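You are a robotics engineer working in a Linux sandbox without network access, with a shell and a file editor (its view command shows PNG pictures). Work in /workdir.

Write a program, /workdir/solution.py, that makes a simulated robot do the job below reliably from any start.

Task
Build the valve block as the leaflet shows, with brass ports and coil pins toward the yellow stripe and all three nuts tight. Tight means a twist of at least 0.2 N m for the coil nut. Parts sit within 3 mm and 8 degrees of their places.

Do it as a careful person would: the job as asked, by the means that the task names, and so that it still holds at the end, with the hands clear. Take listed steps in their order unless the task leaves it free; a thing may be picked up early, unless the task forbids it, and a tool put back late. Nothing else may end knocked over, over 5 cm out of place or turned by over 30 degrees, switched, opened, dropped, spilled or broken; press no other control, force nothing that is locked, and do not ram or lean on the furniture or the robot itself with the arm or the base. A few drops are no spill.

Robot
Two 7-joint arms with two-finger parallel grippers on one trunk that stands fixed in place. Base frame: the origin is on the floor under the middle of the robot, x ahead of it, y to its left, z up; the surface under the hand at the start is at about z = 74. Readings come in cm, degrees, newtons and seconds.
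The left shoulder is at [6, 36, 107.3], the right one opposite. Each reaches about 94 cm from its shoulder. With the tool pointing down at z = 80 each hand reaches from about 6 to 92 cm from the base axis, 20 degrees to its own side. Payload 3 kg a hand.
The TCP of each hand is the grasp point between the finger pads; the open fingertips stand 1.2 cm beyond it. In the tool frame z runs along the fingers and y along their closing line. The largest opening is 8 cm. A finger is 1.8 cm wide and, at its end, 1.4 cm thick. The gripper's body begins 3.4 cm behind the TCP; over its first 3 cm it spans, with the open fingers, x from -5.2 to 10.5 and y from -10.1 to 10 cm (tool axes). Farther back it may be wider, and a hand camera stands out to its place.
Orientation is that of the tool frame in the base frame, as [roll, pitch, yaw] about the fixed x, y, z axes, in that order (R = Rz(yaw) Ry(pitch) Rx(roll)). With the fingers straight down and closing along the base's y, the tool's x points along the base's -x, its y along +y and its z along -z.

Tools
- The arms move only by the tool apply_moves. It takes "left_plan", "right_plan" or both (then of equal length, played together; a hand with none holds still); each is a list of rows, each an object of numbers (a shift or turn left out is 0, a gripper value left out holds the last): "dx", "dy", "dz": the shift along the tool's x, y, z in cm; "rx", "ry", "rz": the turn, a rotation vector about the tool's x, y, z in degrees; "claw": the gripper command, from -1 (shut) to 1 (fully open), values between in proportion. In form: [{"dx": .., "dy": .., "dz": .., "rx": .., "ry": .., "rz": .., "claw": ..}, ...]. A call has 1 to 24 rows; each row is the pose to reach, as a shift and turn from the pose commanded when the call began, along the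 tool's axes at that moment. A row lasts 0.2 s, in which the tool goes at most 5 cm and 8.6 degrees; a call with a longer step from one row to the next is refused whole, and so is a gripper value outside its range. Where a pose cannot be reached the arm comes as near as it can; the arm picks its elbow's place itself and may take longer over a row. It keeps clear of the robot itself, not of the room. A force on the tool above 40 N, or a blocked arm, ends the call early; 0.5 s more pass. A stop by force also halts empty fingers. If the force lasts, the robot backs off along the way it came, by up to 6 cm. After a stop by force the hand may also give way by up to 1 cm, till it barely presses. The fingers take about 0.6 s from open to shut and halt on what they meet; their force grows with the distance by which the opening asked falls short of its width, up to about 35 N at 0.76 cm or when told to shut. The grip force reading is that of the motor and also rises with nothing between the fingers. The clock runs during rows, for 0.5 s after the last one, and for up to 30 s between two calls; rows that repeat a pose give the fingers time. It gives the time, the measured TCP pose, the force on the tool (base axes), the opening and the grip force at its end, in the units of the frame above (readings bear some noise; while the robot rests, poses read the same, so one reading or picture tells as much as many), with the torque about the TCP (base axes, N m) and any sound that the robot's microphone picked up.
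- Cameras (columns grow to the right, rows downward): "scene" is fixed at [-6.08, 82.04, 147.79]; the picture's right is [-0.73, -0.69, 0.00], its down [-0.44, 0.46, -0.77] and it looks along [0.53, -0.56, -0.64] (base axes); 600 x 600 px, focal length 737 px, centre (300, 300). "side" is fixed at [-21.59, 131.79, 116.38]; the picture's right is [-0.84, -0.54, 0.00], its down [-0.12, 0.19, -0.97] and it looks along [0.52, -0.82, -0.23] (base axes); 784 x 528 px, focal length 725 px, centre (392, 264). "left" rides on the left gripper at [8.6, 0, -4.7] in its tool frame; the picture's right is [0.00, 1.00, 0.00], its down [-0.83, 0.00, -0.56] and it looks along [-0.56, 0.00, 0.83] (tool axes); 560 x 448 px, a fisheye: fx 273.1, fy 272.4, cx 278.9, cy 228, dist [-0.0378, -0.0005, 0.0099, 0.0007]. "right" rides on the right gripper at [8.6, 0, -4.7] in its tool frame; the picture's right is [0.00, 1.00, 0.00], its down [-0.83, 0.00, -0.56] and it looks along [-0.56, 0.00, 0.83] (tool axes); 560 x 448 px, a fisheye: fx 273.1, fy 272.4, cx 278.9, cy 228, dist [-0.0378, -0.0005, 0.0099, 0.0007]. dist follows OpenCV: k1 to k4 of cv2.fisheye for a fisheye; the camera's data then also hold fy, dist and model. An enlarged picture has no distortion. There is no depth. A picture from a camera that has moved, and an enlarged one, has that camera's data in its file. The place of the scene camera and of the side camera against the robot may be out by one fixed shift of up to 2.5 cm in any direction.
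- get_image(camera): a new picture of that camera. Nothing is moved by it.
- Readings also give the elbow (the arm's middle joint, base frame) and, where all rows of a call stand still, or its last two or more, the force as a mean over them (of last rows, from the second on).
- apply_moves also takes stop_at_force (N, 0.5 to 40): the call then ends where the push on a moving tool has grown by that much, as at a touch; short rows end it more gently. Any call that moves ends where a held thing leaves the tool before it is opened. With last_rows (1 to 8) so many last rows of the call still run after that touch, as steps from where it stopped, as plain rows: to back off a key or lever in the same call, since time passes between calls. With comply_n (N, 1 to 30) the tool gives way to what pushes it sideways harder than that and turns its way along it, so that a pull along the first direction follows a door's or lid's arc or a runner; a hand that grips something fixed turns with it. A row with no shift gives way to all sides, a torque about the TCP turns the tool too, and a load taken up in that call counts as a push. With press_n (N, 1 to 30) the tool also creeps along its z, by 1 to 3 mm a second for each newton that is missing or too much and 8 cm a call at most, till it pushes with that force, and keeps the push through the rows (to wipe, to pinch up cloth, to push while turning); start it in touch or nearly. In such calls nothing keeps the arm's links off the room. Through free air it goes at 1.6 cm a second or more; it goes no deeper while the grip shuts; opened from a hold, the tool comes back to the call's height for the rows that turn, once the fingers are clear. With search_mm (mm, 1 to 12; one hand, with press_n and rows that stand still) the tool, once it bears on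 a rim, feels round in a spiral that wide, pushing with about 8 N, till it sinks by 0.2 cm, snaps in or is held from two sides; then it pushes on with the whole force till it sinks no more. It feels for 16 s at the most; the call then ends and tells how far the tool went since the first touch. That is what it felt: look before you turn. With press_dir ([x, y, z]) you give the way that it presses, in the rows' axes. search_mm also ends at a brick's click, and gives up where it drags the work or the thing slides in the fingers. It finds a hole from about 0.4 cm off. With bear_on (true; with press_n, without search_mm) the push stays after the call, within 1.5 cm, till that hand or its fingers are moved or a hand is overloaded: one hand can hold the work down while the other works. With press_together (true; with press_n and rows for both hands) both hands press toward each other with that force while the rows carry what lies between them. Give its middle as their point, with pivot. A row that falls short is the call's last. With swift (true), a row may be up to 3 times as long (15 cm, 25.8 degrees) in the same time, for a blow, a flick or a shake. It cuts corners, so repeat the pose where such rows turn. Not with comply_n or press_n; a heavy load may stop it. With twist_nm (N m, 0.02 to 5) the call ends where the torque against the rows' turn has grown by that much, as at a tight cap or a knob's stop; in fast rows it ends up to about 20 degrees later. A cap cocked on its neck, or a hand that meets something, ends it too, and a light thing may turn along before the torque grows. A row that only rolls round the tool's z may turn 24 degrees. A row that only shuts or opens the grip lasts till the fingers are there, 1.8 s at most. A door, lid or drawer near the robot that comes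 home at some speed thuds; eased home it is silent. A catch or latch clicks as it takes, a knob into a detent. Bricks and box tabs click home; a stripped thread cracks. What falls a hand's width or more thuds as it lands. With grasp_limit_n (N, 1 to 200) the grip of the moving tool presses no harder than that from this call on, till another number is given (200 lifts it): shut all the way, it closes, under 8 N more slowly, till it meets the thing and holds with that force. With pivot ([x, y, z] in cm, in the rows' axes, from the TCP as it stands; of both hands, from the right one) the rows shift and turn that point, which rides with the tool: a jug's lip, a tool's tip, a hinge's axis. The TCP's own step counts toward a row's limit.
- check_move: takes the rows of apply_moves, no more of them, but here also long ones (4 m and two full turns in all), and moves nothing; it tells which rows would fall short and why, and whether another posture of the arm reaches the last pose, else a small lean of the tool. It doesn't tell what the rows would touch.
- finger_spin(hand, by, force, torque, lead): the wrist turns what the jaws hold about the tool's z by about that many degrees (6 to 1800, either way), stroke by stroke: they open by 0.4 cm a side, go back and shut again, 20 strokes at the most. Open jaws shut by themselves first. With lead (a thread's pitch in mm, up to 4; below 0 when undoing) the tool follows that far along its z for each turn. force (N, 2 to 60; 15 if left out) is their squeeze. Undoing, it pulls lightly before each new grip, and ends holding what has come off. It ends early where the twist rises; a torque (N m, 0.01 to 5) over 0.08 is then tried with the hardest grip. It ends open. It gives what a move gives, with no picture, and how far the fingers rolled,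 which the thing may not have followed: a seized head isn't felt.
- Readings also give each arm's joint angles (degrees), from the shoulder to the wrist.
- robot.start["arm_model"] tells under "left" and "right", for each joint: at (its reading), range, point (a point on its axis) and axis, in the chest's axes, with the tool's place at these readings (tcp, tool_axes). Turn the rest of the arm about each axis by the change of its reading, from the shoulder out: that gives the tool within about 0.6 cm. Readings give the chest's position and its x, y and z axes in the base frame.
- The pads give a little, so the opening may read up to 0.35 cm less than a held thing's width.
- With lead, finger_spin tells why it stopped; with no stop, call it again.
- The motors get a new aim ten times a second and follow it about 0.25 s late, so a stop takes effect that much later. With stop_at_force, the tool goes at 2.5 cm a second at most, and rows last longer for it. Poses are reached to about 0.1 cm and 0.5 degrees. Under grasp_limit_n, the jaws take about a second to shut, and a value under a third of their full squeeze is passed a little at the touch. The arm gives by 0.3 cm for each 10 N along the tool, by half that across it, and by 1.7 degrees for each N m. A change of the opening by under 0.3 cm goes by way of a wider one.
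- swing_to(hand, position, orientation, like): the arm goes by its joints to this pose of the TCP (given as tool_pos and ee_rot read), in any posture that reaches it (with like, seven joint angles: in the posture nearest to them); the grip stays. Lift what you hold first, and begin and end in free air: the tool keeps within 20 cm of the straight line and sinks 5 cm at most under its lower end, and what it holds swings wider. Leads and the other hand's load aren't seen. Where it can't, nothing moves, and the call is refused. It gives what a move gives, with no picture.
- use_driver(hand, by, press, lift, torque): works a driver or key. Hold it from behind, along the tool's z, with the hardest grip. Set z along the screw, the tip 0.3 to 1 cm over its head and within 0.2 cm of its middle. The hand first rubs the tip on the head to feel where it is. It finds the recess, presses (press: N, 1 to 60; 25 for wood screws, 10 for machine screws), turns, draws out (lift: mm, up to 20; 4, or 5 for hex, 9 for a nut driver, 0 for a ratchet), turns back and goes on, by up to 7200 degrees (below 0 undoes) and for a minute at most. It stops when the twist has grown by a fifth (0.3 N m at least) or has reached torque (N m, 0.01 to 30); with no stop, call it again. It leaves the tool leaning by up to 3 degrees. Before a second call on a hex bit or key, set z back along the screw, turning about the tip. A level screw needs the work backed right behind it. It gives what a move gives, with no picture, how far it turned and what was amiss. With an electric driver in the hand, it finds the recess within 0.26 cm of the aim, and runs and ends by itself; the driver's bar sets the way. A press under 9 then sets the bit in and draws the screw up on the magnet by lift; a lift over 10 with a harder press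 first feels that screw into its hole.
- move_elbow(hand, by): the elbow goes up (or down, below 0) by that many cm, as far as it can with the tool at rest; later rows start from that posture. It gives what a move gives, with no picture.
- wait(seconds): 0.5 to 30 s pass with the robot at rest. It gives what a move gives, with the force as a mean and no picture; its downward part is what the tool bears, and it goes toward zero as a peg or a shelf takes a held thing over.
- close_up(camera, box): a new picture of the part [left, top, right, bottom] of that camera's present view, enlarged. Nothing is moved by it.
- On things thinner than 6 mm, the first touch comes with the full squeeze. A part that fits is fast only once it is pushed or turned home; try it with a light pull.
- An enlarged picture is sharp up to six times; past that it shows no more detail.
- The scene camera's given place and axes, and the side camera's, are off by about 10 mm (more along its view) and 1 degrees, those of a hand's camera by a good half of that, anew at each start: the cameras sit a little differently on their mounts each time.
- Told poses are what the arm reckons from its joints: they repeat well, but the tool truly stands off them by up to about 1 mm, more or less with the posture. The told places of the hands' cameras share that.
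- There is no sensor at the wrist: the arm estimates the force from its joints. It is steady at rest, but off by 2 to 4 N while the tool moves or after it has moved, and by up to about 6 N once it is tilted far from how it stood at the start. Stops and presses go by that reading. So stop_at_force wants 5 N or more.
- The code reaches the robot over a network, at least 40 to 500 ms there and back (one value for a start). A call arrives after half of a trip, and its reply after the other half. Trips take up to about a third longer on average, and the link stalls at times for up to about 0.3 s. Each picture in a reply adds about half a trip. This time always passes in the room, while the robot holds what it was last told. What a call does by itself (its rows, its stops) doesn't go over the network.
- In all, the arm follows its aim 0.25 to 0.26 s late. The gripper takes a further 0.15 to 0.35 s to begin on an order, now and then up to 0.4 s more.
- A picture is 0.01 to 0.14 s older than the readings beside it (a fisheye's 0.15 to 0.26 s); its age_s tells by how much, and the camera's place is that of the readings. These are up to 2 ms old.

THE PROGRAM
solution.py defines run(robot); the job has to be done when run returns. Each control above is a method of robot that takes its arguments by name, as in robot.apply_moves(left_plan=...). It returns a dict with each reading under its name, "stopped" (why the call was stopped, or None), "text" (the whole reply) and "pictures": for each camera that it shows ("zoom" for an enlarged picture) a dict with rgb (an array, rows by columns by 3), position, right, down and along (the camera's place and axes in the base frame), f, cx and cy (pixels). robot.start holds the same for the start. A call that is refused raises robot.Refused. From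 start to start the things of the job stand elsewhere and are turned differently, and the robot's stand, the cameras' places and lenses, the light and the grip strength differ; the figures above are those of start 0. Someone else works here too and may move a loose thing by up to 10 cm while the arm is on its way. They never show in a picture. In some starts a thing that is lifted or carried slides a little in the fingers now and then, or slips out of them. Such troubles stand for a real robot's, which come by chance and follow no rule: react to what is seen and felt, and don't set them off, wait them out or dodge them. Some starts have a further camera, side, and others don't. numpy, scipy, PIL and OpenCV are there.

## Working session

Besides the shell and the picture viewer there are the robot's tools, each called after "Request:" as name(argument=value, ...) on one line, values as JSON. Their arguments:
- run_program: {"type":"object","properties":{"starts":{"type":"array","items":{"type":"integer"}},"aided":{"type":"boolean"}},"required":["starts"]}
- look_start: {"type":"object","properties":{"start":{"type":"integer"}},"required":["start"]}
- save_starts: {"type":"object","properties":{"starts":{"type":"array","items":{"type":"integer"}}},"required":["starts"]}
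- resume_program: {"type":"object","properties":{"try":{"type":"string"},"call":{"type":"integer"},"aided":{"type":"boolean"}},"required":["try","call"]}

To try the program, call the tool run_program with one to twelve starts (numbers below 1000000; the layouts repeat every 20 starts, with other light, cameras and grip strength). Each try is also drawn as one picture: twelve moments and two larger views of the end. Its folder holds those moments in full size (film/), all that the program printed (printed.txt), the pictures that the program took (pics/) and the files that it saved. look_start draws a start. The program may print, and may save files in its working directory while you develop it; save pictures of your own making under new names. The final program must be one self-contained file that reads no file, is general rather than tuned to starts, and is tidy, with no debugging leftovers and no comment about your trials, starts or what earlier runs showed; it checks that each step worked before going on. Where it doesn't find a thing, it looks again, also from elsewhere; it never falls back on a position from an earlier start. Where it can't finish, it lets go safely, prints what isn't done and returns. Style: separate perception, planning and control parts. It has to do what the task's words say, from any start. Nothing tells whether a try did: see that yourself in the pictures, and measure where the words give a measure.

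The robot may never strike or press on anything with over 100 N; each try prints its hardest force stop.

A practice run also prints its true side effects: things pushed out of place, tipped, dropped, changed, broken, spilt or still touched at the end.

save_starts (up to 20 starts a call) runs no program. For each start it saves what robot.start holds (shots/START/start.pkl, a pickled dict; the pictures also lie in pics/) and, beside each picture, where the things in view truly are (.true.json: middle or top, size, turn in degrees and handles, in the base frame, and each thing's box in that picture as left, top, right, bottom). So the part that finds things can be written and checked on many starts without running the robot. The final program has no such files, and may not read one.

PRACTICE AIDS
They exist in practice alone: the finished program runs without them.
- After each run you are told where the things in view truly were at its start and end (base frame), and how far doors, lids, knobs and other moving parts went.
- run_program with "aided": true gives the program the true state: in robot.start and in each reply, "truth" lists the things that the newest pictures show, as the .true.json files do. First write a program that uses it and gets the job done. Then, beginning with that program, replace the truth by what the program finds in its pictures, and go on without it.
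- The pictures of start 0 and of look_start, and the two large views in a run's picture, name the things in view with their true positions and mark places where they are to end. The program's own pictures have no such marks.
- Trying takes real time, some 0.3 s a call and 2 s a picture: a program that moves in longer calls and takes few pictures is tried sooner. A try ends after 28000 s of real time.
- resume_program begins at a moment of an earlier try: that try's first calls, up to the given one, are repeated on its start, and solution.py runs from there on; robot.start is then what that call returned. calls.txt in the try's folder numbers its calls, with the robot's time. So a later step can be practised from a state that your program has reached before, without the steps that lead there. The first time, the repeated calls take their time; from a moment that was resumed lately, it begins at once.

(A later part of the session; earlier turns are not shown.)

```bash
cd /workdir; cat src/e_ctl.py
```

```text
# ======================================================================================
# Control
# ======================================================================================

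TOUCH = 7.0


class Arm:
    """One arm with its gripper and camera."""

    def __init__(self, robot, side, readings):
        self.robot, self.side, self.readings = robot, side, readings
        self.chain = Chain(robot.start, side)
        self.aim = self.pose
        self.camera = HandCamera(robot, self)
        self.load = None

    def reading(self, name):
        return np.array(self.readings[f"{self.side}_{name}"], float)

    @property
    def pose(self):
        pose = shift(*self.reading("tool_pos"))
        pose[:3, :3] = Rotation.from_euler("xyz", self.reading("ee_rot"), degrees=True).as_matrix()
        return pose

    @property
    def joints(self):
        return self.reading("joint angles")

    @property
    def width(self):
        return float(self.reading("width"))

    def boxes(self):
        return arm_boxes(self.chain, self.joints, self.pose, self.width)

    def load_boxes(self):
        return [Thing(self.load.kind, self.pose @ self.load.pose).box(0.3)] if self.load else []

    def follow(self, poses, opening=None, **options):
        """Moves through the poses, and tells why it stopped if it did."""
        for first in range(0, len(poses), 21):
            batch = poses[first:first + 21]
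            rows = [dict(zip(("dx", "dy", "dz", "rx", "ry", "rz"), to_vector(inv(self.aim) @ pose).round(4).tolist()))
                    for pose in batch]
            if opening is not None:
                rows[0]["claw"] = opening / 4 - 1
            reply = self.robot.apply_moves(**{self.side + "_plan": rows}, **options)
            self.readings.update(reply)
            self.aim = batch[-1]
            if reply["stopped"] or not near(self.aim, self.pose, 0.9, 2.5):
                self.aim = self.pose
                return reply["stopped"] or "it fell short"
        return None

    def move(self, poses, opening=None, **options):
        stopped = self.follow(poses, opening, **options)
        if stopped:
            raise Failure(f"the {self.side} arm stopped: {stopped}")

    def slide(self, goal, step=2.0, **options):
        self.move(self.chain.line(self.aim, goal, step), **options)

    def rise(self, height):
        if height > self.aim[2, 3]:
            goal = level(self.aim, height)
            self.move([*self.chain.line(self.aim, goal, 1.2), goal])

    def lower(self, goal, step=0.5, gain=0.7):
        """Goes down to a pose or to a touch, making up for how far the arm has strayed; tells how far short it ended."""
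        stray = to_vector(inv(self.pose) @ level(goal, self.pose[2, 3]))
        start = self.aim @ to_pose(gain * stray)
        poses = self.chain.line(start, raised(start, goal[2, 3] - self.pose[2, 3]), step)
        stopped = self.follow(poses, stop_at_force=TOUCH)
        self.check_load()
        return self.pose[2, 3] - goal[2, 3] if stopped else 0.0

    def line_up(self, goal, first, second):
        """Comes down over a pose by way of two heights, so that the arm strays no more from the second on."""
        self.slide(raised(goal, first), 1.0)
        if self.lower(raised(goal, second), gain=1.0) > 0.3:
            raise Failure(f"the {self.side} hand met something on its way down")

    def stir(self, radius):
        """Goes once round a small level circle."""
        self.move([shift(*point) @ self.aim for point in ring((0, 0, 0), 2 * radius)[::3]] + [self.aim] * 2)

    def grip(self, opening):
        self.follow([self.aim], opening)

    def check_load(self):
        if self.load and self.width < 2.0:
            raise Failure(f"the {self.load.kind.name} slipped from the hand")

    def change_posture(self, goal):
        """Swings the elbow round in small steps while the hand stays."""
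        pose, start = self.pose, self.joints
        position, orientation = self.reading("tool_pos").tolist(), self.reading("ee_rot").tolist()
        for between in np.linspace(start, goal, int(abs(goal - start).max() / 20) + 2)[1:]:
            like = self.chain.solve(pose, between)
            if like is not None:
                self.readings.update(self.robot.swing_to(hand=self.side, position=position, orientation=orientation,
                                                         like=like.tolist()))
                self.aim = pose

    def lift_elbow(self):
        self.readings.update(self.robot.move_elbow(hand=self.side, by=30))

    def travel(self, goal, obstacles, opening=None):
        width = max(self.width, opening or 0.0)
        for leg in plan_route(self.chain, self.joints, self.aim, goal, width, obstacles):
            if leg.posture is not None:
                self.change_posture(leg.posture)
            self.move([*leg.poses, *(leg.poses[-1:] or [self.aim])], opening)
        if not near(self.aim, self.pose, 0.25, 0.8):
            self.aim = self.pose
        self.check_load()

    def roll(self, angle, step=22.0, opening=None, **options):
        """Sets the grip, then rolls the hand about its axis."""
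        angles = np.linspace(0, angle, int(abs(angle) / step) + 2)
        return self.follow([self.aim @ turn("z", part) for part in angles], opening, **options)
```

```bash
cd /workdir; cat src/f_job.py
```

```text
class Job:
    """The steps of building the valve block."""

    SURVEY = {"left": ((48, 20, 15), (46, 35, -5), (42, 50, 12)), "right": ((48, -5, 15), (48, -17, -5), (48, -25, 15))}
    CALIBRATION = ((-125, 5, 18), (-65, 30, 21), (0, -5, 21), (60, 5, 17), (125, 20, 19))
    ATTEMPTS = 7
    RUN_DOWN = 0.21
    SEATED_TWIST, MOST_TWIST = 0.27, 0.7

    def __init__(self, robot):
        self.robot = robot
        self.troubles = (Failure, robot.Refused)
        readings = dict(robot.start)
        self.arms = [Arm(robot, side, readings) for side in ("left", "right")]
        self.bench = Bench(arm.chain.column for arm in self.arms)
        self.planner = Planner(self.bench, self.arms)
        self.surveys = 0
        self.tight = set()

    # ---- Getting about and looking ----

    def other(self, arm):
        return self.arms[1 - self.arms.index(arm)]

    def go(self, arm, goal, opening=None):
        arm.travel(goal, self.bench.obstacles() + self.other(arm).boxes(), None if arm.load else opening)

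    def park(self, arm):
        if not near(arm.pose, PARKING[arm.side], 1, 3):
            self.go(arm, PARKING[arm.side])

    def work_at(self, arm, goal, opening=None):
        self.park(self.other(arm))
        self.go(arm, goal, opening)

    def look(self, arm):
        return arm.camera.wide().without(arm.load_boxes() + self.other(arm).boxes())

    def survey(self):
        """Views of the whole table, each time from somewhat different places."""
        ahead, aside, yaw = ((0, 0, 0), (7, -4, 15), (-5, 4, -15))[self.surveys % 3]
        self.surveys += 1
        views = {}
        for arm in sorted(self.arms, key=lambda arm: gap(arm.pose, PARKING[arm.side])[0], reverse=True):
            views[arm] = []
            for x, y, pitch in self.SURVEY[arm.side]:
                self.work_at(arm, hand_pose((x + ahead, y + aside, 108), yaw, pitch), SHUT)
                views[arm].append(self.look(arm))
        return views

    def calibrate(self, arm):
        """Finds how the arm's camera sits on its mount, from views all round the manifold."""
        bench, sightings = self.bench, []
        for roll, pitch, distance in self.CALIBRATION:
            middle = moved(bench.manifold, (0, 0, BLOCK_TOP))
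            pose = self.planner.viewpoint(arm, middle, roll, pitch, distance)
            if pose is not None:
                self.work_at(arm, pose, OPEN)
                view = arm.camera.zoom(middle, 11)
                fit = sight_bare_manifold(view, bench.manifold)
                if fit.agreement > 0.55:
                    sightings.append((view, fit.pose))
        if len(sightings) < 3:
            raise Failure("the manifold was not seen well enough")
        error, fit = calibrate(sightings, MANIFOLD.model, upright(sightings[0][1]))
        if fit.agreement < 0.5:
            raise Failure("the views of the manifold do not agree")
        arm.camera.error, bench.manifold = arm.camera.error @ error, fit.pose
        return error

    def get_ready(self):
        """Finds everything, and returns the bodies in the order that the leaflet shows."""
        views = self.survey()
        self.bench.find_fixtures(sum(views.values(), []))
        self.bench.find_walls(sum(views.values(), []))
        for arm in self.arms:
            arm.chain.walls = self.bench.walls
        errors = {arm: self.calibrate(arm) for arm in self.arms[::-1]}
        views = [view.corrected(errors[arm]) for arm in self.arms for view in views[arm]]
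        self.bench.leaflet = find_leaflet(views)
        self.bench.find_parts(views)
        return read_leaflet(views, self.bench.leaflet)

    def take_stock(self):
        views = sum(self.survey().values(), [])
        self.bench.find_fixtures(views)
        self.bench.find_parts(views, [arm.load.kind for arm in self.arms if arm.load])

    def see_station(self, arm, station):
        point = moved(self.bench.manifold, (0.65 * STATIONS[station], 0, 4))
        return arm.camera.zoom(point, 8).without(arm.load_boxes() + self.other(arm).boxes())

    def check_station(self, arm, kind, station):
        """Looks from where the hand is; tells where such a part sits on that post, if one does."""
        view = self.see_station(arm, station)
        self.bench.sight_manifold(view.without([Thing(kind, self.bench.seat(station, kind)).box(0.3)]))
        return self.bench.sight_on_post(view, kind, station)

    def visit_station(self, kind, station):
        """Goes to look at a station; tells where such a part sits on its post, if one does."""
        above = self.bench.manifold @ station_pose(station, POST_TOP + 4)
        for yaw, arm in itertools.product((90, 270), self.arms):
            if self.planner.accessible(arm, above @ hand_pose((0, 0, 0), yaw), OPEN, self.bench.obstacles(), 1.0):
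                self.work_at(arm, above @ hand_pose((0, 0, 0), yaw), OPEN)
                return self.check_station(arm, kind, station)
        raise Failure("no hand can get over the manifold")

    # ---- Moving parts ----

    def take(self, thing, grasp):
        """Comes down on a part from just above it and grips it."""
        arm = grasp.arm
        pose = grasp_pose(thing, grasp)
        arm.slide(raised(pose, 2.7), 1.0)
        if arm.lower(pose, gain=1.0) > 0.3:
            raise Failure(f"the fingers met something beside the {thing.kind.name}")
        arm.grip(SHUT)
        if arm.width < 2.0:
            raise Failure(f"the fingers missed the {thing.kind.name}")
        held, planned = inv(arm.pose) @ thing.pose, inv(grip_pose(thing, grasp.yaw, grasp.pitch))
        if not grasp.twist:
            planned[[0, 2], 3] = held[[0, 2], 3]
        arm.load = Thing(thing.kind, planned)

    def see_load(self, arm):
        """The pose in the hand at which the held part shows."""
        view = arm.camera.zoom(moved(arm.pose, arm.load.middle), 4.0)
        return sight_in_hand(view, arm.load.kind, arm.pose, arm.load.pose)

    def let_go(self, arm, opening):
        arm.grip(opening)
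        arm.load = None
        arm.rise(TRAVEL_HEIGHT - 1)

    def set_down(self, arm, pose):
        goal = pose @ inv(arm.load.pose)
        self.work_at(arm, raised(goal, 3))
        arm.lower(goal, 0.3)
        self.let_go(arm, min(8.0, arm.width + 1.6))

    def fetch(self, kind, station):
        """Picks up a part in a grip that suits the station; returns the arm and the part as it shows in its hand."""
        for _ in range(6):
            thing, grasp, relay = self.planner.transfer(kind, station)
            arm, expected = grasp.arm, thing.pose
            self.planner.setbacks.append((kind, arm, grasp.yaw))
            self.work_at(arm, raised(grasp_pose(thing, grasp), LOOK_HEIGHT), grasp.opening)
            self.bench.sight_part(arm.camera.zoom(thing.middle, 6.5), thing)
            if near(thing.pose, expected, 1.6, 8) and self.planner.can_take(thing, grasp, self.bench.obstacles(but=thing)):
                self.take(thing, grasp)
                self.bench.loose.remove(thing)
                if relay is None:
                    return arm, self.see_load(arm)
                arm.rise(TRAVEL_HEIGHT)
                self.set_down(arm, relay)
                self.bench.loose.append(Thing(kind, relay))
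            self.planner.setbacks.pop()
        raise Failure(f"no good grip on a {kind.name} was found")

    def carry_to_post(self, kind, station):
        """Brings a part to just over the tip of its post, and returns the arm that holds it."""
        arm, first_seen = self.fetch(kind, station)
        over = POST_TOP - SEAT[kind.layer]
        arm.rise(TRAVEL_HEIGHT)
        self.go(arm, raised(self.seated(arm, station), over + 2.0))
        self.bench.sight_manifold(self.see_station(arm, station))
        arm.load.pose = slid_in_hand(arm.load.pose, first_seen, self.see_load(arm))
        self.release_pose(arm, station)
        arm.line_up(self.seated(arm, station), over + 1.1, over + 0.4)
        return arm

    def take_on_post(self, kind, station, place):
        """Grips a part that hangs on its post and turns it straight; returns the arm that holds it."""
        thing = Thing(kind, self.bench.seat(station, kind) @ (shift(z=place[2, 3]) if kind is NUT else place))
        grasp = self.planner.grasp_on_post(thing, station)
        arm = grasp.arm
        self.work_at(arm, raised(grasp_pose(thing, grasp), LOOK_HEIGHT), AJAR)
        self.take(thing, grasp)
        arm.slide(level(self.seated(arm, station), arm.pose[2, 3]), 0.3)
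        return arm

    def seated(self, arm, station):
        """The hand's pose with the part that it holds on its seat."""
        return self.bench.seat(station, arm.load.kind) @ inv(arm.load.pose)

    def release_pose(self, arm, station):
        height = self.planner.release_height(arm.load.kind, station, inv(arm.load.pose), leeway=0.3)
        if height is None:
            raise Failure(f"the {arm.load.kind.name} has slid too far in the fingers")
        return raised(self.seated(arm, station), height)

    def slide_on(self, arm, station):
        """Slides the held plate, body or coil down its post."""
        kind, bottom = arm.load.kind, self.release_pose(arm, station)
        axis = self.bench.seat(station, kind)
        entered = raised(self.seated(arm, station), POST_SHOULDER + 0.35 - SEAT[kind.layer])
        if entered[2, 3] < arm.pose[2, 3] and arm.lower(entered, 0.2) > 0.3:
            raise Failure(f"the {kind.name} missed the tip of its post")
        for yaw in (0, 2.5, -2.5, 0.5):
            goal = axis @ turn("z", yaw) @ inv(axis) @ bottom
            if yaw:
                arm.slide(level(goal, arm.pose[2, 3] + 0.4), 0.3)
            arm.stir(0.18)
            if arm.lower(goal, 0.3, gain=0.5) < 0.25:
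                return self.let_go(arm, AJAR)
        raise Failure(f"the {kind.name} caught on its way down the post")

    # ---- Nuts ----

    def screw_on(self, arm, station):
        """Starts the held nut on its thread and runs it down to a turn or so short of the coil."""
        seated, axis = self.seated(arm, station), self.bench.seat(station, NUT)
        height, tip = arm.pose[2, 3] - seated[2, 3], POST_TOP - SEAT["nut"]
        if height > tip + 0.2 and not 0 < arm.lower(raised(seated, tip - 0.5), 0.06) < 0.9:
            raise Failure("the nut did not meet the tip of its post")
        start = raised(arm.aim, -0.1)
        arm.move([axis @ shift(z=-THREAD_PITCH * angle / 360) @ turn("z", -angle) @ inv(axis) @ start
                  for angle in np.linspace(8, 168, 21)])
        arm.grip(AJAR)
        arm.load, height = None, min(height, tip) - THREAD_PITCH * 168 / 360
        middle = hand_pose(self.planner.nut_grip(station) + height * UP, heading(-start[:3, 0]) - 84)
        joints = arm.chain.solve(middle, arm.joints)
        first, stroke = self.planner.stroke(arm, middle, joints, self.bench.fixed_boxes(), 0.3, 170)
        if stroke < 30:
            raise Failure("there is no room to turn the nut")
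        arm.slide(middle @ turn("z", first))
        while height > self.RUN_DOWN + 0.01:
            angle = min(stroke, (height - self.RUN_DOWN) / THREAD_PITCH * 360)
            height -= THREAD_PITCH * angle / 360
            arm.slide(raised(arm.aim, -THREAD_PITCH * angle / 360))
            if arm.roll(angle, opening=SHUT) or arm.width < 2.0:
                raise Failure("the nut did not run down its thread")
            arm.roll(-angle, opening=AJAR)
        arm.rise(TRAVEL_HEIGHT)

    def twist(self, arm, start, angle, torque):
        """One tightening stroke; tells how far it went and whether it met that torque."""
        arm.slide(start)
        arm.grip(SHUT)
        if arm.width < 2.0:
            raise Failure("the nut is not on its post")
        stopped = arm.roll(angle, 4.1, twist_nm=torque)
        angle = gap(start, arm.pose)[1]
        arm.grip(AJAR)
        if stopped and "twist" not in stopped and "torque" not in stopped:
            raise Failure(f"the turning hand stopped: {stopped}")
        return angle, bool(stopped)

    def turn_until_tight(self, arm, middle):
        """Turns a nut until two strokes running meet the wanted twist, then draws it up as far as the pads hold."""
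        room = self.bench.fixed_boxes() + self.other(arm).boxes()
        first, stroke = self.planner.stroke(arm, middle, arm.joints, room, APART - 0.5, LONGEST_STROKE)
        if stroke < 20:
            raise Failure("the hands have no room beside each other")
        start, turned, stops = middle @ turn("z", first), 0.0, 0
        while stops < 2:
            angle, stopped = self.twist(arm, start, stroke, self.SEATED_TWIST)
            turned, stops = turned + angle, stops + 1 if stopped else 0
            if turned > 1400:
                raise Failure("the nut does not get tight")
        for _ in range(int(np.ceil(160 / stroke))):
            self.twist(arm, start, stroke, self.MOST_TWIST)

    def hold_and_turn(self, plan, station):
        bench, turner, holder = self.bench, plan.turner, plan.holder
        path = [bench.manifold @ step for step in plan.path]
        way_in = [pose for a, b in zip(path, path[1:]) for pose in holder.chain.line(a, b, 0.7)]
        self.work_at(holder, path[0], plan.opening)
        holder.change_posture(holder.chain.posture(path[0]))
        try:
            holder.move(way_in, stop_at_force=TOUCH + 3)
            holder.grip(SHUT)
            self.go(turner, hand_pose(self.planner.nut_grip(station) + 3.8 * UP, plan.yaw), AJAR)
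            bench.sight_manifold(self.see_station(turner, station))
            entry = hand_pose(self.planner.nut_grip(station) + 0.3 * UP, plan.yaw)
            turner.line_up(entry, 2.0, 0.0)
            self.turn_until_tight(turner, raised(entry, -0.25))
            self.tight.add(station)
            turner.slide(entry)
            turner.rise(entry[2, 3] + 3.5)
            bench.sight_manifold(self.see_station(turner, station))
        finally:
            turner.grip(AJAR)
            self.park(turner)
            holder.grip(plan.opening)
            nearest = min(range(len(way_in)), key=lambda index: gap(way_in[index], holder.aim)[0])
            holder.follow(way_in[nearest::-1])

    def tighten(self, station):
        for attempt in range(self.ATTEMPTS):
            try:
                if attempt:
                    self.recover()
                    self.visit_station(NUT, station)
                if station not in self.tight:
                    plans = list(itertools.islice(self.planner.tightenings(station), 1 + 3 * attempt))
                    if not plans:
                        raise Failure("the hands have no room beside each other")
                    self.hold_and_turn(plans[3 * attempt % len(plans)], station)
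                return
            except self.troubles as trouble:
                print(f"Tightening nut {station + 1}: {trouble}.")

    # ---- The whole job ----

    def recover(self):
        """Draws the hands back, looks at the whole table again and sets down what is still held."""
        for arm in self.arms:
            if arm.width < 2.0:
                arm.load = None
            if not arm.load and arm.pose[2, 3] < TRAVEL_HEIGHT - 2:
                arm.grip(max(AJAR, arm.width))
            arm.rise(TRAVEL_HEIGHT)
            arm.lift_elbow()
        self.take_stock()
        for arm in self.arms:
            if arm.load:
                thing = Thing(arm.load.kind, arm.pose @ arm.load.pose)
                place = next(self.planner.places(thing, arm, inv(arm.load.pose), arm.width + 1.6), None)
                if place is None:
                    raise Failure(f"there is no room to set the {thing.kind.name} down")
                self.set_down(arm, place)
                self.bench.loose.append(Thing(thing.kind, place))

    def fit(self, kind, station):
        for attempt in range(self.ATTEMPTS):
            try:
                place = None
                if attempt:
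                    self.recover()
                    place = self.visit_station(kind, station)
                if not is_seated(kind, place):
                    arm = self.carry_to_post(kind, station) if place is None else self.take_on_post(kind, station, place)
                    (self.screw_on if kind is NUT else self.slide_on)(arm, station)
                    if not is_seated(kind, self.check_station(arm, kind, station)):
                        raise Failure(f"the {kind.name} is not on its seat")
                self.bench.stacks[station].append(kind)
                self.planner.setbacks.clear()
                return
            except self.troubles as trouble:
                print(f"Station {station + 1}: {trouble}.")
        raise Failure(f"the {kind.name} could not be fitted on station {station + 1}")

    def build(self):
        for attempt in range(3):
            try:
                bodies = self.get_ready()
                break
            except self.troubles as trouble:
                print(f"Looking again: {trouble}.")
        else:
            raise Failure("the things of the job were not found")
        for layer in ([PLATE] * 3, bodies, [COIL] * 3, [NUT] * 3):
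            for station, kind in enumerate(layer):
                self.fit(kind, station)
        for station in range(len(STATIONS)):
            self.tighten(station)

    def finish(self):
        """Lets go, moves the hands clear and tells what is not done."""
        try:
            if any(arm.load or arm.pose[2, 3] < TRAVEL_HEIGHT - 2 for arm in self.arms):
                self.recover()
            for arm in self.arms:
                self.park(arm)
        except self.troubles as trouble:
            print(f"The hands are not parked: {trouble}.")
        for station, stack in enumerate(self.bench.stacks):
            if len(stack) < len(LAYERS):
                print(f"Not done: station {station + 1} lacks its {', '.join(LAYERS[len(stack):])}.")
            elif station not in self.tight:
                print(f"Not done: the nut of station {station + 1} is not known to be tight.")


def run(robot):
    job = Job(robot)
    try:
        job.build()
    except job.troubles as trouble:
        print(f"Giving up: {trouble}.")
    finally:
        job.finish()
```

```bash
cd /workdir; sed -n 292,345p src/b_see.py; cat dev/hooks.py; cat dev/lib.py; cat dev/mock.sh; ls dev; ls
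```

```text
def read_leaflet(views, pose):
    """The bodies of the leaflet's finished block, station by station."""
    cells = moved(pose @ turn("x", -LEAFLET_LEAN), [ring(cell, 1.2, 1) for cell in LEAFLET_BODIES])
    hues = [sample(view.tones, view.project(cells)).mean(1)[:, :2] for view in views
            if not sample(view.hidden, view.project(cells), 1).any()]
    if not hues:
        raise Failure("the leaflet's picture is hidden")
    fits = np.mean(hues, 0) @ np.transpose([EDGE_SIGNS[kind.colour][:2] for kind in BODIES])
    ranked = sorted((fits[range(3), order].sum(), order) for order in itertools.permutations(range(3)))
    if ranked[-1][0] < ranked[-2][0] + 0.15:
        raise Failure("the leaflet's colours are unclear")
    return [BODIES[index] for index in ranked[-1][1]]


class Edges:
    """Points on a model's outlines, each paired with the edge next to it in the picture."""

    def __init__(self, view, model, pose, reach):
        self.view = view
        covered, rows = view.hidden.copy(), [np.zeros((0, 11))]
        for shape, pixels, points in reversed(list(outlines(view, model, pose))):
            if shape.weight and len(pixels) > 2:
                rows.append(self.visible_samples(shape, pixels, points, covered))
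            if isinstance(shape, Solid):
                fill(covered, pixels, 1)
                cv2.polylines(covered, [np.round(pixels).astype(np.int32)], True, 1, 3)
        points, pixels, normals, signs, weights = np.split(np.concatenate(rows), [3, 5, 7, 10], axis=1)
        if len(points) < 12:
            raise Failure("the thing is out of sight")
        self.cm_per_pixel = (moved(pose, points) - view.eye) @ view.pose[:3, 2] / view.focal[0]
        offsets, strength = self.find(pixels, normals, signs, max(3, int(reach / np.median(self.cm_per_pixel))))
        self.points, self.normals, self.targets = points, normals, pixels + offsets[:, None] * normals
        self.expected = weights.ravel()
        self.weights = self.expected * ramp(strength, 0.04, 0.12)

    @staticmethod
    def visible_samples(shape, pixels, points, covered):
        steps = np.roll(pixels, -1, 0) - pixels
        lengths = norm(steps, axis=1) + 1e-9
        ends = np.cumsum(lengths)
        along = np.linspace(0, ends[-1], max(8, int(ends[-1] / 5)), endpoint=False)
        side = np.searchsorted(ends, along, side="right")
        share = (1 - (ends[side] - along) / lengths[side])[:, None]
        at = pixels[side] + share * steps[side]
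        sign = EDGE_SIGNS.get(shape.colour if isinstance(shape, Solid) else None, (0, 0, 0))
        rows = np.c_[points[side] + share * (np.roll(points, -1, 0) - points)[side], at,
                     steps[side][:, ::-1] * (1, -1) / lengths[side, None], np.tile([*sign, shape.weight], (len(at), 1))]
        inside = (at > 8).all(1) & (at < np.array(covered.shape[::-1]) - 9).all(1)
        return rows[inside & (sample(covered, at) == 0)]

    def find(self, pixels, normals, signs, reach):
        """Offset and strength of the best edge along each outward normal."""


# ---------------- dev hooks ----------------
import pickle, time, traceback, builtins
np.set_printoptions(precision=2, suppress=True, linewidth=200)
_LOG = open('log.txt', 'w'); _CL = open('full.txt', 'w'); _S = dict(n=0, clock=0, truth={}, calls=0)
def log(*a): builtins.print(f"[{_S['clock']:.0f}s c{_S['calls']} p{_S['n']}]", *a, file=_LOG, flush=True)
def print(*a): builtins.print(f"[c{_S['calls']}]", *[str(x)[:170] for x in a]); log('PRINT', *a)
def _fmt(x):
    if isinstance(x, np.ndarray) and x.shape == (4, 4): return str(to_vector(x))
    if isinstance(x, Fit): return f'agree {x.agreement:.2f} {_fmt(x.pose)}'
    if isinstance(x, Arm): return x.side
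    if isinstance(x, Kind): return x.name
    if isinstance(x, Thing): return f'{x.kind.name}@{_fmt(x.pose)}'
    if isinstance(x, Tightening): return f'{x.turner.side} {x.yaw:.0f} {x.stroke} {_fmt(x.path[-1])} {x.opening}'
    if isinstance(x, (tuple, list)): return '(' + ', '.join(_fmt(y) for y in x[:14]) + ')'
    if isinstance(x, (float, np.floating)): return f'{x:.2f}'
    if isinstance(x, (View, Job, Bench, Planner)): return ''
    return str(x)[:100]
def _wrap(owner, name, args=True, after=None):
    f = owner[name] if isinstance(owner, dict) else getattr(owner, name)
    def g(*a, **k):
        try: r = f(*a, **k)
        except Exception as e: log(name, 'RAISED', repr(e)[:200]); raise
        log(name, *(map(_fmt, a) if args else ()), '->', _fmt(r), after(a, r) if after else ''); return r
    owner.__setitem__(name, g) if isinstance(owner, dict) else setattr(owner, name, g)
for _n in ('fit_edges', 'calibrate', 'find_leaflet', 'read_leaflet', 'sight_in_hand'): _wrap(globals(), _n, False)
_wrap(Bench, 'find_parts', False, lambda a, r: _fmt(a[0].loose)); _wrap(Bench, 'find_fixtures', False, lambda a, r: _fmt(a[0].manifold))
_wrap(Bench, 'sight_on_post'); _wrap(Planner, 'transfer'); _wrap(Arm, 'change_posture', True, lambda a, r: a[0].joints)
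for _n in ('lower', 'roll'): _wrap(Arm, _n, True, lambda a, r: f"at {a[0].pose[:3, 3]} {a[0].reading('ee_rot')[2]} F {a[0].reading('ft_force')} T {a[0].reading('wrist_torque')[2]} w {a[0].width} g {a[0].reading('finger_force')}")
for _n in ('take', 'set_down', 'hold_and_turn', 'fit', 'recover'): _wrap(Job, _n)
_view = HandCamera.view
def _v(self, picture):
    _S['n'] += 1; p = {k: v for k, v in picture.items() if k != 'rgb'}; b = _S['job'].bench
    cv2.imwrite(f"v{_S['n']}.jpg", picture['rgb'][..., ::-1], [cv2.IMWRITE_JPEG_QUALITY, 97, cv2.IMWRITE_JPEG_SAMPLING_FACTOR, cv2.IMWRITE_JPEG_SAMPLING_FACTOR_444])
    pickle.dump(dict(pic=p, tool=self.arm.pose, told=self.told_mount, error=self.error, hue=self.table_hue, width=self.arm.width, side=self.arm.side,
        manifold=b.manifold, leaflet=b.leaflet, stacks=[[k.name for k in s] for s in b.stacks], loose=[(t.kind.name, t.pose) for t in b.loose],
        load=self.arm.load and (self.arm.load.kind.name, self.arm.load.pose), truth=_S['truth'], other=[tuple(x) for x in _S['job'].other(self.arm).boxes()]), open(f"v{_S['n']}.pkl", 'wb'))
    return _view(self, picture)
HandCamera.view = _v
_init = Job.__init__
def _i(self, robot): _S['job'] = self; _init(self, robot)
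Job.__init__ = _i
class _Spy:
    def __init__(s, r): s.r = r; s.start = r.start; s.Refused = r.Refused
    def __getattr__(s, n):
        def g(**k):
            _S['calls'] += 1; r = getattr(s.r, n)(**k); _S['clock'] = r.get('clock', _S['clock'])
            if r.get('truth'): _S['truth'] = r['truth']
            if r.get('stopped'): log('STOPPED', r['stopped'][:130], *([r['left_joint angles'], r['right_joint angles'], r['right_elbow']] if 'asked' not in r['stopped'] else []))
            _CL.write(f"{_S['calls']} {n} {str({a: (len(b), b[-1]) if a.endswith('plan') else b for a, b in k.items()})} " + ' | '.join(l for l in r.get('text', '').split(chr(10)) if not l.startswith(('chest', 'truth')) and len(l) < 400) + chr(10)); _CL.flush()
            for key in r:
                if 'sound' in key or 'heard' in key: log('SOUND', key, r[key])
            return r
        return g
_run = run
def run(robot):
    t = time.time()
    try: _run(_Spy(robot))
    except Exception: builtins.print(traceback.format_exc()[-900:]); log(traceback.format_exc())
    j = _S['job']; builtins.print('END', [len(s) for s in j.bench.stacks], j.tight, f"{time.time() - t:.0f}s real")
from data import *
import time
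for f in ('a_geo','b_see','c_kin'): exec(open(f'/workdir/src/{f}.py').read())
def true_pose(t):
    off={'seal plate':(0,1,0),'valve body':(0,1.4,0),'solenoid coil':(0,.6,0),'valve manifold':(-.6,0,0)}.get(t['name'],(0,0,0))
    return shift(*t['centre'][:2],t['foot_top_z'][0])@turn('z',t['yaw'])@shift(*off)
def campose(p):
    T=shift(*p['position']); T[:3,:3]=Rotation.from_matrix(np.c_[p['right'],p['down'],p['along']]).as_matrix(); return T
def draw(rgb,view,model,pose,txt='',gain=1.3):
    im=np.clip(rgb*gain,0,255).astype('u1').copy(); im[view.hidden>0]//=2
    e=Edges(view,model,pose,.1); er=abs(e.errors(pose))
    for p,w,x in zip(view.project(moved(pose,e.points)),e.weights,er):
        cv2.circle(im,tuple(np.round(p*4).astype(int).tolist()),4,(0,0,255) if w==0 else (0,255,0) if x<.025 else (255,255,0) if x<.05 else (255,0,0),-1,cv2.LINE_AA,2)
    im=np.ascontiguousarray(im[::-1,::-1]); cv2.putText(im,txt,(4,550),0,.7,(255,255,255),2); return im
exec(open('/workdir/src/d_plan.py').read())
K={k.name:k for k in (PLATE,*BODIES,COIL,NUT)}
np.set_printoptions(precision=2,suppress=True,linewidth=200)
def load_view(run,n):
    import glob
    f=glob.glob(f'/workdir/runs/{run}*/v{n}.pkl')[0]; d=pickle.load(open(f,'rb')); p=dict(d['pic'],rgb=cv2.imread(f[:-3]+'jpg')[...,::-1])
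    v=View(p,d['tool']@d['told'],d['hue']).corrected(d['error']).without(hand_boxes(d['width']+.35,d['tool'])[:7])
    b=Bench(); b.leaflet=d['leaflet']; b.manifold=d['manifold']; b.stacks=[[K[n] for n in s_] for s_ in d['stacks']]; b.loose=[Thing(K[n],p_) for n,p_ in d['loose']]
    d['rgb']=p['rgb']; d['other']=[Box(*x) for x in d['other']]
    d['held']=[Thing(K[d['load'][0]],d['tool']@d['load'][1]).box(.3)] if d['load'] else []
    return v,b,d
def truths(d,name=None):
    tr=d['truth']; tr=tr if isinstance(tr,list) else sum(tr.values(),[])
    return [t for t in tr if name in (None,t['name'])]
def sheet(ims,cols,s=1.0,out='/tmp/m.png'):
    h=max(i.shape[0] for i in ims); w=max(i.shape[1] for i in ims); ims=[np.pad(i,((0,h-i.shape[0]),(0,w-i.shape[1]),(0,0))) for i in ims]; ims+=[0*ims[0]]*(-len(ims)%cols)
    cv2.imwrite(out,cv2.resize(np.vstack([np.hstack(ims[i:i+cols]) for i in range(0,len(ims),cols)])[...,::-1],None,fx=s,fy=s,interpolation=cv2.INTER_AREA))
cd /workdir/dev; (python3 mock.py "list($1)[0::2]" > /tmp/a.txt 2>&1 & python3 mock.py "list($1)[1::2]" > /tmp/b.txt 2>&1; wait); sort -n /tmp/a.txt /tmp/b.txt | cut -c1-${2:-260}
C.pkl
base.py
build.sh
cal0.npy
cal0.py
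col.py
collect.py
ctx.sh
data.py
ed.py
hooks.py
kin.py
layouts.py
lib.py
meas.py
meas2.py
meas3.py
mock.py
mock.sh
mont.py
orth.py
probe.py
slides.py
summ.py
t_arms.py
t_arms2.py
t_cal.py
t_held.py
t_k.py
t_part.py
t_plan.py
t_post.py
t_route.py
t_sur.py
t_v.py
t_w.py
t_x.py
tw.py
x1.py
x2.py
x3.py
__pycache__
dev
pics
runs
shots
solution.py
src
start0
view
```

```bash
cd /workdir/dev; cat mock.py 2>/dev/null | head -220; cat ed.py
```

```text
import os; os.environ['OPENBLAS_NUM_THREADS']='1'
from layouts import *
for f in ('a_geo','b_see','c_kin','d_plan','e_ctl','f_job'): exec(compile(open(f'/workdir/src/{f}.py').read(),f'/workdir/src/{f}.py','exec'))
K={k.name:k for k in (PLATE,*BODIES,COIL,NUT)}
def randomised(n):
    L=layout(n%20); L['corner'][0,3]=min(L['corner'][0,3],min(p[0,3] for _,p in L['loose'])-3)
    if n<20: return L
    r=np.random.default_rng(n); J=lambda p,d,a: shift(*(p[:2,3]+r.uniform(-d,d,2)),p[2,3])@turn('z',heading(p[:3,0])+r.uniform(-a,a))
    plates=[Thing(PLATE,p).box() for k,p in L['loose'] if k=='seal plate']
    while True:
        lf,m=J(L['leaflet'],3,5),J(L['manifold'],4,180); M=Thing(MANIFOLD,m).box()
        if dist(M,lbox(lf))>4 and m[0,3]<63 and all(dist(b,M)>4 and dist(b,lbox(lf))>4 for b in plates): break
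    L['leaflet'],L['manifold']=lf,m; out=[]; placed=plates+[lbox(lf),rbox(L['rest'])]
    for k,p in L['loose']:
        i=0
        while k!='seal plate':
            i+=1; q=J(p,5+i/20,180); b=Thing(K[k],q).box()
            if dist(b,M)>1.5 and all(dist(b,o)>2.5 for o in placed) and (q-L['corner'])[:2,3].min()>3.5 and min(norm(q[:2,3]-(6,s)) for s in(36,-36))<84: p=q; placed.append(b); break
        out.append((k,p))
    L['loose']=out; return L
class Dummy:
    def without(s,b,**k): return s
    def corrected(s,e): return s
class Mock:
    class Refused(Exception): pass
    def __init__(s,n):
        s.start=pickle.load(open(f'/workdir/shots/{n%20}/start.pkl','rb')); s.L=randomised(n); s.r=dict(s.start); s.notes=[]; s.t=0; s.tw=0
        s.chain={h:Chain(s.start,h) for h in('left','right')}; s.q={h:np.array(s.start[h+'_joint angles']) for h in s.chain}; s.w={h:8. for h in s.chain}
        s.p={h:shift(*s.start[h+'_tool_pos'])@to_pose(np.r_[0,0,0,Rotation.from_euler('xyz',s.start[h+'_ee_rot'],degrees=True).as_rotvec(degrees=True)]) for h in s.chain}
        c=s.L['corner']; s.walls=[box((4,-40,0),(80,-12.3,90),c),box((9,-40,0),(13,-8,90),c)]; s.loose=[Thing(K[k],p) for k,p in s.L['loose']]
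    def note(s,x):
        x=f'{x}@{sum(map(len,s.job.bench.stacks))}'
        if x not in s.notes: s.notes.append(x)
    def reply(s,stopped=None):
        for h in s.chain: s.r.update({h+'_tool_pos':s.p[h][:3,3],h+'_ee_rot':Rotation.from_matrix(s.p[h][:3,:3]).as_euler('xyz',degrees=True),h+'_joint angles':s.q[h],h+'_width':s.w[h]})
        s.t+=1; return dict(s.r,stopped=stopped)
    def check(s,h):
        c,q=s.chain[h],s.q[h]; o='left' if h=='right' else 'right'
        if (q<c.low).any() or (q>c.high).any(): s.note(f'LIMIT{h[0]}{np.argmax((q<c.low)|(q>c.high))+1}')
        if h=='right' and (clearance(c.forearm(q),s.walls)<5.6 or hand_clearance(s.p[h],s.w[h],s.walls)<=0): s.note('WALL')
        if clearance(c.forearm(q),s.job.bench.leaflet_boxes())<5 or hand_clearance(s.p[h],s.w[h],s.job.bench.leaflet_boxes())<-.01: s.note('LEAFLET')
        B=arm_boxes(s.chain[o],s.q[o],s.p[o],s.w[o])
        if clearance(c.forearm(q),B)<6 or hand_clearance(s.p[h],s.w[h],B)<1: s.note('ARMS')
    def apply_moves(s,left_plan=None,right_plan=None,stop_at_force=None,twist_nm=None,**k):
        h,rows=('left',left_plan) if left_plan else ('right',right_plan); p0=s.p[h]; assert len(rows)<=24
        for i,row in enumerate(rows):
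            p=p0@to_pose(np.array([row.get(a,0) for a in('dx','dy','dz','rx','ry','rz')])); v=to_vector(inv(s.p[h])@p); s.t+=.2
            if norm(v[:3])>5 or norm(v[3:])>(24 if norm(v[:5])<1e-3 else 8.6): raise s.Refused(f'step {v}')
            if stop_at_force and 0<v[2]<.07 and len(rows)>9 and i==len(rows)-8: return s.reply('force')
            if twist_nm and twist_nm<.5:
                s.tw+=v[5]
                if s.tw>440: return s.reply('the torque grew')
            elif twist_nm: s.tw=0
            q=s.chain[h].solve(p,s.q[h])
            if q is None: s.note('REACH'); break
            s.p[h],s.q[h]=p,q
            if norm(v)>1: s.check(h)
            if 'claw' in row: s.w[h]=(row['claw']+1)*4 or (2.7 if (len(rows)==1 or norm(v)<1e-3) and p[2,3]<86 and s.w[h]>0 else 0); s.t+=1
        return s.reply()
    def swing_to(s,hand,position,orientation,like): s.q[hand]=np.array(like); s.check(hand); s.t+=.7; return s.reply()
    def move_elbow(s,hand,by): return s.reply()
    def wait(s,seconds): return s.reply()
def patch(R):
    L=R.L; G=globals()
    HandCamera.wide=lambda s:Dummy(); HandCamera.zoom=lambda s,*a:Dummy()
    def fx(b,v): b.leaflet,b.manifold=L['leaflet'],L['manifold']
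    def fp(b,v,held=()):
        if not any(b.stacks) and not b.loose: b.loose=R.loose
        x,y=L['corner'][:2,3]; b.bare_spots=np.array([(i,j,74.) for i in np.arange(x+7,80,3) for j in np.arange(y+7,55,3) if clearance(np.array([[i,j,74.]]),[rbox(L['rest'])])>7])
        if hasattr(b,'rest'): b.rest=[rbox(L['rest'])]
    G['table_map']=lambda v:(lambda g:(g,(g[...,0]>=L['corner'][0,3])&(g[...,1]>=L['corner'][1,3])))(np.dstack(np.broadcast_arrays(*np.meshgrid(np.arange(15.0, 90), np.arange(-60.0, 65)), TABLE)))
    Bench.find_fixtures=fx; Bench.find_parts=fp; Bench.sight_manifold=lambda *a:None; Bench.sight_part=lambda *a:None
    Bench.sight_on_post=lambda b,v,k,s:(shift(z=.2) if k is NUT else np.eye(4)) if not R.visiting else None
    G.update(find_leaflet=lambda v:L['leaflet'],read_leaflet=lambda *a:BODIES,sight_bare_manifold=lambda v,p:Fit(1,p),calibrate=lambda s,m,p:(np.eye(4),Fit(1,p)),sight_in_hand=lambda v,k,h,p:p)
_vs=Job.visit_station
def vs(j,*a):
    j.robot.visiting=True
    try: return _vs(j,*a)
    finally: j.robot.visiting=False
Job.visit_station=vs
_tt=Job.hold_and_turn
def tt(j,p,s): j.robot.info.append(f'{p.turner.side[0]}{p.stroke:.0f}'+('n' if p.opening else 'c')); return _tt(j,p,s)
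Job.hold_and_turn=tt
_sd=Job.set_down
def sd(j,a,*p): j.robot.info.append('R'+a.load.kind.layer[0]); return _sd(j,a,*p)
Job.set_down=sd
_ji=Job.__init__
def ji(j,r): r.job=j; _ji(j,r)
Job.__init__=ji
import builtins
if os.environ.get('TIGHT'):
    def _fit(j,kind,station):
        j.bench.stacks[station].append(kind); j.bench.loose=[]
    Job.fit=_fit; Job.calibrate=lambda j,a:np.eye(4)
def one(n):
    R=Mock(n); R.visiting=False; R.info=[]; patch(R); t=time.time(); globals()['print']=lambda x:R.note(x[:70])
    run(R); globals()['print']=builtins.print
    print(n,'ok' if len(R.job.tight)==3 else 'FAILED',*R.info,f'{R.t:.0f}/{time.time()-t:.0f}s',*R.notes,flush=True); return R
if __name__=='__main__':
    for n in eval(sys.argv[1]): one(n)
def sub(f, old, new, n=1):
    p=f'/workdir/src/{f}.py' if '/' not in f else f; s=open(p).read(); assert s.count(old)>=1 and (n==0 or s.count(old)==n), (f, s.count(old), old[:60]); open(p,'w').write(s.replace(old,new))
def between(f, a, b, new):
    p=f'/workdir/src/{f}.py' if '/' not in f else f; s=open(p).read(); assert s.count(a)==1,(s.count(a),a); i=s.index(a); j=s.index(b,i+1) if b else len(s); open(p,'w').write(s[:i]+new+s[j:])
```

```bash
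cd /workdir/dev; time sh mock.sh 'range(20)'
```

```text
0 ok r80n r60c l60c 1401/19s
1 ok l70n l60c r80c r65c 1471/26s Tightening nut 3: no clear way for the arm.@12
2 FAILED Rb Rc l65c r40n l80c 1780/49s REACH@12 Tightening nut 1: the right arm stopped: it fell short.@12 Tightening nut 2: the hands have no room beside each other.@12 Not done: the nut of station 2 is not known to be tight.@12
3 ok Rn l80c r60c r45n 1512/27s
4 ok Rp Rn r80n l60c l70n 1481/20s
5 ok l65n l60c r70n 1402/14s
6 ok l70n l60c r80n 1293/15s
7 ok l70n l60c r80n r80c 1393/26s Tightening nut 3: no clear way for the arm.@12 The hands are not parked: no clear way for the arm.@12
8 ok Rp r65n r75c l60n 1406/15s
9 ok l80n r65c r60n 1340/18s LIMITl7@12
10 ok Rn r70n r80c r80n 1367/18s
11 ok Rb l80n l80c r75n 1311/15s
12 FAILED 989/19s Station 3: no clear way for the arm.@11 Giving up: the nut could not be fitted on station 3.@11 Not done: the nut of station 1 is not known to be tight.@11 Not done: the nut of station 2 is not known to be tight.@11 Not done: station 3 lacks 
13 ok Rc r80n l65c l80n 1408/16s
14 ok Rc Rn r70n r75c l60c 1531/17s
15 FAILED Rp r80n r75c l80n 1233/30s Tightening nut 3: no clear way for the arm.@12 The hands are not parked: no clear way for the arm.@12 Not done: the nut of station 3 is not known to be tight.@12
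16 ok l70n l65c r70n 1351/13s
17 ok Rb Rc l70n l65c r75n 1313/13s
18 ok Rp Rc r55n r40c r80n 1414/17s
19 ok r80n l40c r80n 1416/22s
real	3m28.510s
user	6m44.896s
sys	0m0.467s
```

```bash
cd /workdir; ls runs | tail -30; grep -h "found no way" runs/020*/log.txt | cut -c1-300; grep -h "change_posture" runs/020_start33/log.txt | cut -c1-220 | head -20; cat dev/ctx.sh
```

```text
010_start0
011_start13
012_start0
013_start0
014_start21
014_start25
015_start21
015_start22
015_start26
015_start29
015_start32
015_start33
015_start35
015_start37
016_start21
017_start21
018_start21
019_start22
019_start26
019_start33
019_start35
020_start33
020_start40
020_start42
020_start43
020_start44
020_start48
020_start50
020_start58
021_start48
[1274s c578 p96] change_posture RAISED Refused('it found no way there; nothing moved')
[1283s c582 p96] hold_and_turn RAISED Refused('it found no way there; nothing moved')
[1283s c582 p96] PRINT Tightening nut 3: it found no way there; nothing moved.
[1031s c477 p80] change_posture RAISED Refused('it found no way there; nothing moved')
[1046s c483 p80] hold_and_turn RAISED Refused('it found no way there; nothing moved')
[1046s c483 p80] PRINT Tightening nut 2: it found no way there; nothing moved.
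[1185s c527 p81] change_posture RAISED Refused('it found no way there; nothing moved')
[1197s c532 p81] hold_and_turn RAISED Refused('it found no way there; nothing moved')
[1197s c532 p81] PRINT Tightening nut 3: it found no way there; nothing moved.
[13s c10 p3] change_posture left [-35.96 -18.04  -0.05 135.16  -7.36  72.77 -33.22] -> None [-35.8 -18.   -0.1 135.2  -7.6  72.9 -33.2]
[43s c24 p8] change_posture right [ 34.36  32.18   0.06 101.16   5.39  43.46 -52.06] -> None [ 34.1  32.1   0.3 101.3   5.8  43.4 -52.4]
[366s c165 p46] change_posture left [-35.96 -18.04  -0.05 135.16  -7.36  72.77 -33.22] -> None [-35.4 -18.1  -0.7 135.1  -7.4  72.9 -33.4]
[391s c182 p50] change_posture left [ 19.11   3.82   0.11 110.58   8.54  78.22  31.54] -> None [ 15.9   3.8   3.5 110.7   8.2  78.2  31.8]
[428s c195 p54] change_posture left [-35.96 -18.04  -0.05 135.16  -7.36  72.77 -33.22] -> None [-34.6 -18.   -1.3 135.1  -7.8  72.8 -32.8]
[434s c198 p54] change_posture right [ 29.12  24.36 -14.07 113.61   8.76  44.02 104.37] -> None [ 28.8  24.2 -13.7 113.7   8.6  44.  104.4]
[493s c229 p61] change_posture left [  26.45   29.23    0.04  107.44    4.     48.59 -152.53] -> None [  24.5   29.3    2.1  107.3    2.6   48.8 -151.8]
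[520s c244 p64] change_posture left [ 33.6   22.34   0.   130.77   0.01  26.89  29.99] -> None [ 35.7  22.3  -1.9 130.9   1.   26.7  29.4]
[547s c257 p65] change_posture left [-35.96 -18.04  -0.05 135.16  -7.36  72.77 -33.22] -> None [-35.5 -18.   -0.5 135.   -7.5  73.1 -33.3]
[567s c268 p67] change_posture right [  42.14   46.1     0.     79.21    0.01   54.7  -142.67] -> None [  40.7   46.1    2.    79.3   -1.9   54.5 -141.4]
[594s c283 p70] change_posture right [  8.48 -12.3    0.02 128.75   2.24  78.41   7.76] -> None [  9.7 -12.4  -1.1 128.8   1.9  78.5   8.1]
[694s c330 p75] change_posture left [-35.96 -18.04  -0.05 135.16  -7.36  72.77 -33.22] -> None [-34.2 -18.3  -1.5 135.   -8.   73.  -32.4]
[714s c341 p77] change_posture right [  38.52   41.      0.     89.37    0.01   49.64 -116.38] -> None [  36.9   41.     2.1   89.5   -1.8   49.7 -115.1]
[904s c424 p85] change_posture left [  15.92   21.61    0.45  117.65   42.85   46.62 -116.63] -> None [  14.3   21.7    2.2  117.7   42.5   46.5 -116.5]
[1038s c479 p87] change_posture left [ 10.45  32.87   0.31  99.2   28.24  58.57 -93.18] -> None [ 11.4  32.7  -0.8  99.3  28.7  58.6 -93.5]
[1072s c497 p89] change_posture left [-26.15 -28.45  -0.04 144.32  -8.23  73.38 -38.18] -> None [-25.4 -28.4  -0.8 144.2  -8.5  73.6 -38.1]
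[1110s c512 p94] change_posture left [  8.84  39.92   0.32  87.05  30.1   75.35 -90.27] -> None [  9.6  39.8  -0.7  87.   30.7  75.5 -90.5]
[1258s c570 p96] change_posture left [-35.96 -18.04  -0.05 135.16  -7.36  72.77 -33.22] -> None [-34.  -18.3  -1.8 135.4  -7.9  72.7 -32.7]
[1264s c573 p96] change_posture right [ 30.52  29.09   0.56 107.86  46.09  36.84 -97.18] -> None [ 27.9  29.1   3.5 108.   44.2  36.1 -96. ]
[1274s c578 p96] change_posture RAISED Refused('it found no way there; nothing moved')
# usage: ctx.sh run pattern before after
grep -v 'change_posture\|find_leaflet\|STOPPED.*asked' /workdir/runs/$1*/log.txt | grep -B${3:-4} -A${4:-0} -- "$2" | tr -s ' ' | cut -c1-${5:-170}
```

```bash
cd /workdir/dev; cat t_route.py; for n in 12 15; do python3 t_route.py $n 2>&1 | head -30 | cut -c1-250; done
```

```text
import mock
from mock import *
_pr=mock.plan_route; shown=[]
def pr(chain,joints,start,goal,opening,obstacles):
    try: return _pr(chain,joints,start,goal,opening,obstacles)
    except Failure:
        if len(shown)<2:
            shown.append(1); builtins.print('side',chain.outward,'from',chain.describe(start),joints,'slack',chain.slack(joints),'\n to',chain.describe(goal),chain.posture(goal),
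             [round(hand_clearance(raised(p,h),opening,obstacles),1) for p in (start,goal) for h in (0,3,6,10)],[clearance(chain.forearm(q),obstacles) for q in (joints,chain.posture(goal))])
            R=[]; pp=mock.plan_postures
            def spy(c,j,poses,o):
                for i in range(2,len(poses)+1):
                    if not pp(c,j,poses[:i],o): R.append((i,len(poses),c.describe(poses[i-1]).round())); return None
            mock.plan_postures=spy
            try: _pr(chain,joints,start,goal,opening,obstacles)
            except Failure: pass
            mock.plan_postures=pp; builtins.print(len(R),R[:4])
        raise
mock.plan_route=pr
one(int(sys.argv[1]))
side 1.0 from [ 38.    62.   108.    -0.    12.     5.91] [-35.93 -18.08  -0.05 135.19  -7.37  72.78 -33.2 ] slack 38.81272098614474 
 to [ 34.3  -37.3   81.5   -0.     0.    -6.11] [ 68.92  64.78   0.    53.75   0.    61.47 -51.11] [4.0, 4.0, 4.0, 4.0, 4.0, 4.0, np.float64(3.9), np.float64(3.6)] [10.0, np.float64(8.077489160816544)]
0 []
side 1.0 from [  57.67    3.35   87.      0.      0.   -166.71] [  14.03   27.81   18.94  113.62  -13.44   40.65 -202.84] slack 6.161508612818977 
 to [ 34.3  -37.3   81.5   -0.     0.   -36.11] [ 68.92  64.78   0.    53.76   0.    61.46 -81.11] [np.float64(2.2), 4.0, 4.0, 4.0, 4.0, np.float64(3.6), np.float64(3.2), np.float64(3.1)] [10.0, np.float64(8.076735688578843)]
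0 []
12 FAILED 989/21s Station 3: no clear way for the arm.@11 Giving up: the nut could not be fitted on station 3.@11 Not done: the nut of station 1 is not known to be tight.@11 Not done: the nut of station 2 is not known to be tight.@11 Not done: statio
side 1.0 from [ 46.11  22.45  88.42 -13.62 -20.97   0.67] [  -5.63    7.17    6.56  148.1  -104.8   -12.65   45.18] slack 20.352522192888927 
 to [ 38.    62.   108.     0.    12.     5.93] [-35.92 -18.08  -0.05 135.18  -7.36  72.8  -33.2 ] [4.0, 4.0, 4.0, 4.0, 4.0, 4.0, 4.0, 4.0] [10.0, 10.0]
102 [(4, 11, array([ 44.,  34.,  94., -10., -11.,   2.])), (5, 13, array([ 44.,  30.,  98., -11., -14.,   2.])), (4, 14, array([ 42.,  33.,  94., -10., -12.,   0.])), (3, 15, array([ 39.,  22.,  88., -14., -21.,   4.]))]
side 1.0 from [ 46.11  22.45  88.42 -13.62 -20.97   0.67] [  -5.63    7.17    6.56  148.1  -104.8   -12.65   45.18] slack 20.352522192888927 
 to [ 55.    16.   108.    -3.88  14.49  82.21] [ 19.15   3.83   0.11 110.56   8.54  78.24  31.57] [4.0, 4.0, 4.0, 4.0, 4.0, 4.0, 4.0, 4.0] [10.0, 10.0]
102 [(4, 13, array([ 48.,  21.,  93., -11., -12.,  21.])), (4, 15, array([ 47.,  22.,  97., -13., -18.,   7.])), (4, 16, array([ 46.,  21.,  93., -11., -12.,  22.])), (3, 16, array([ 39.,  22.,  88., -14., -21.,   4.]))]
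15 FAILED Rp r80n r75c l80n 1233/40s Tightening nut 3: no clear way for the arm.@12 The hands are not parked: no clear way for the arm.@12 Not done: the nut of station 3 is not known to be tight.@12
```

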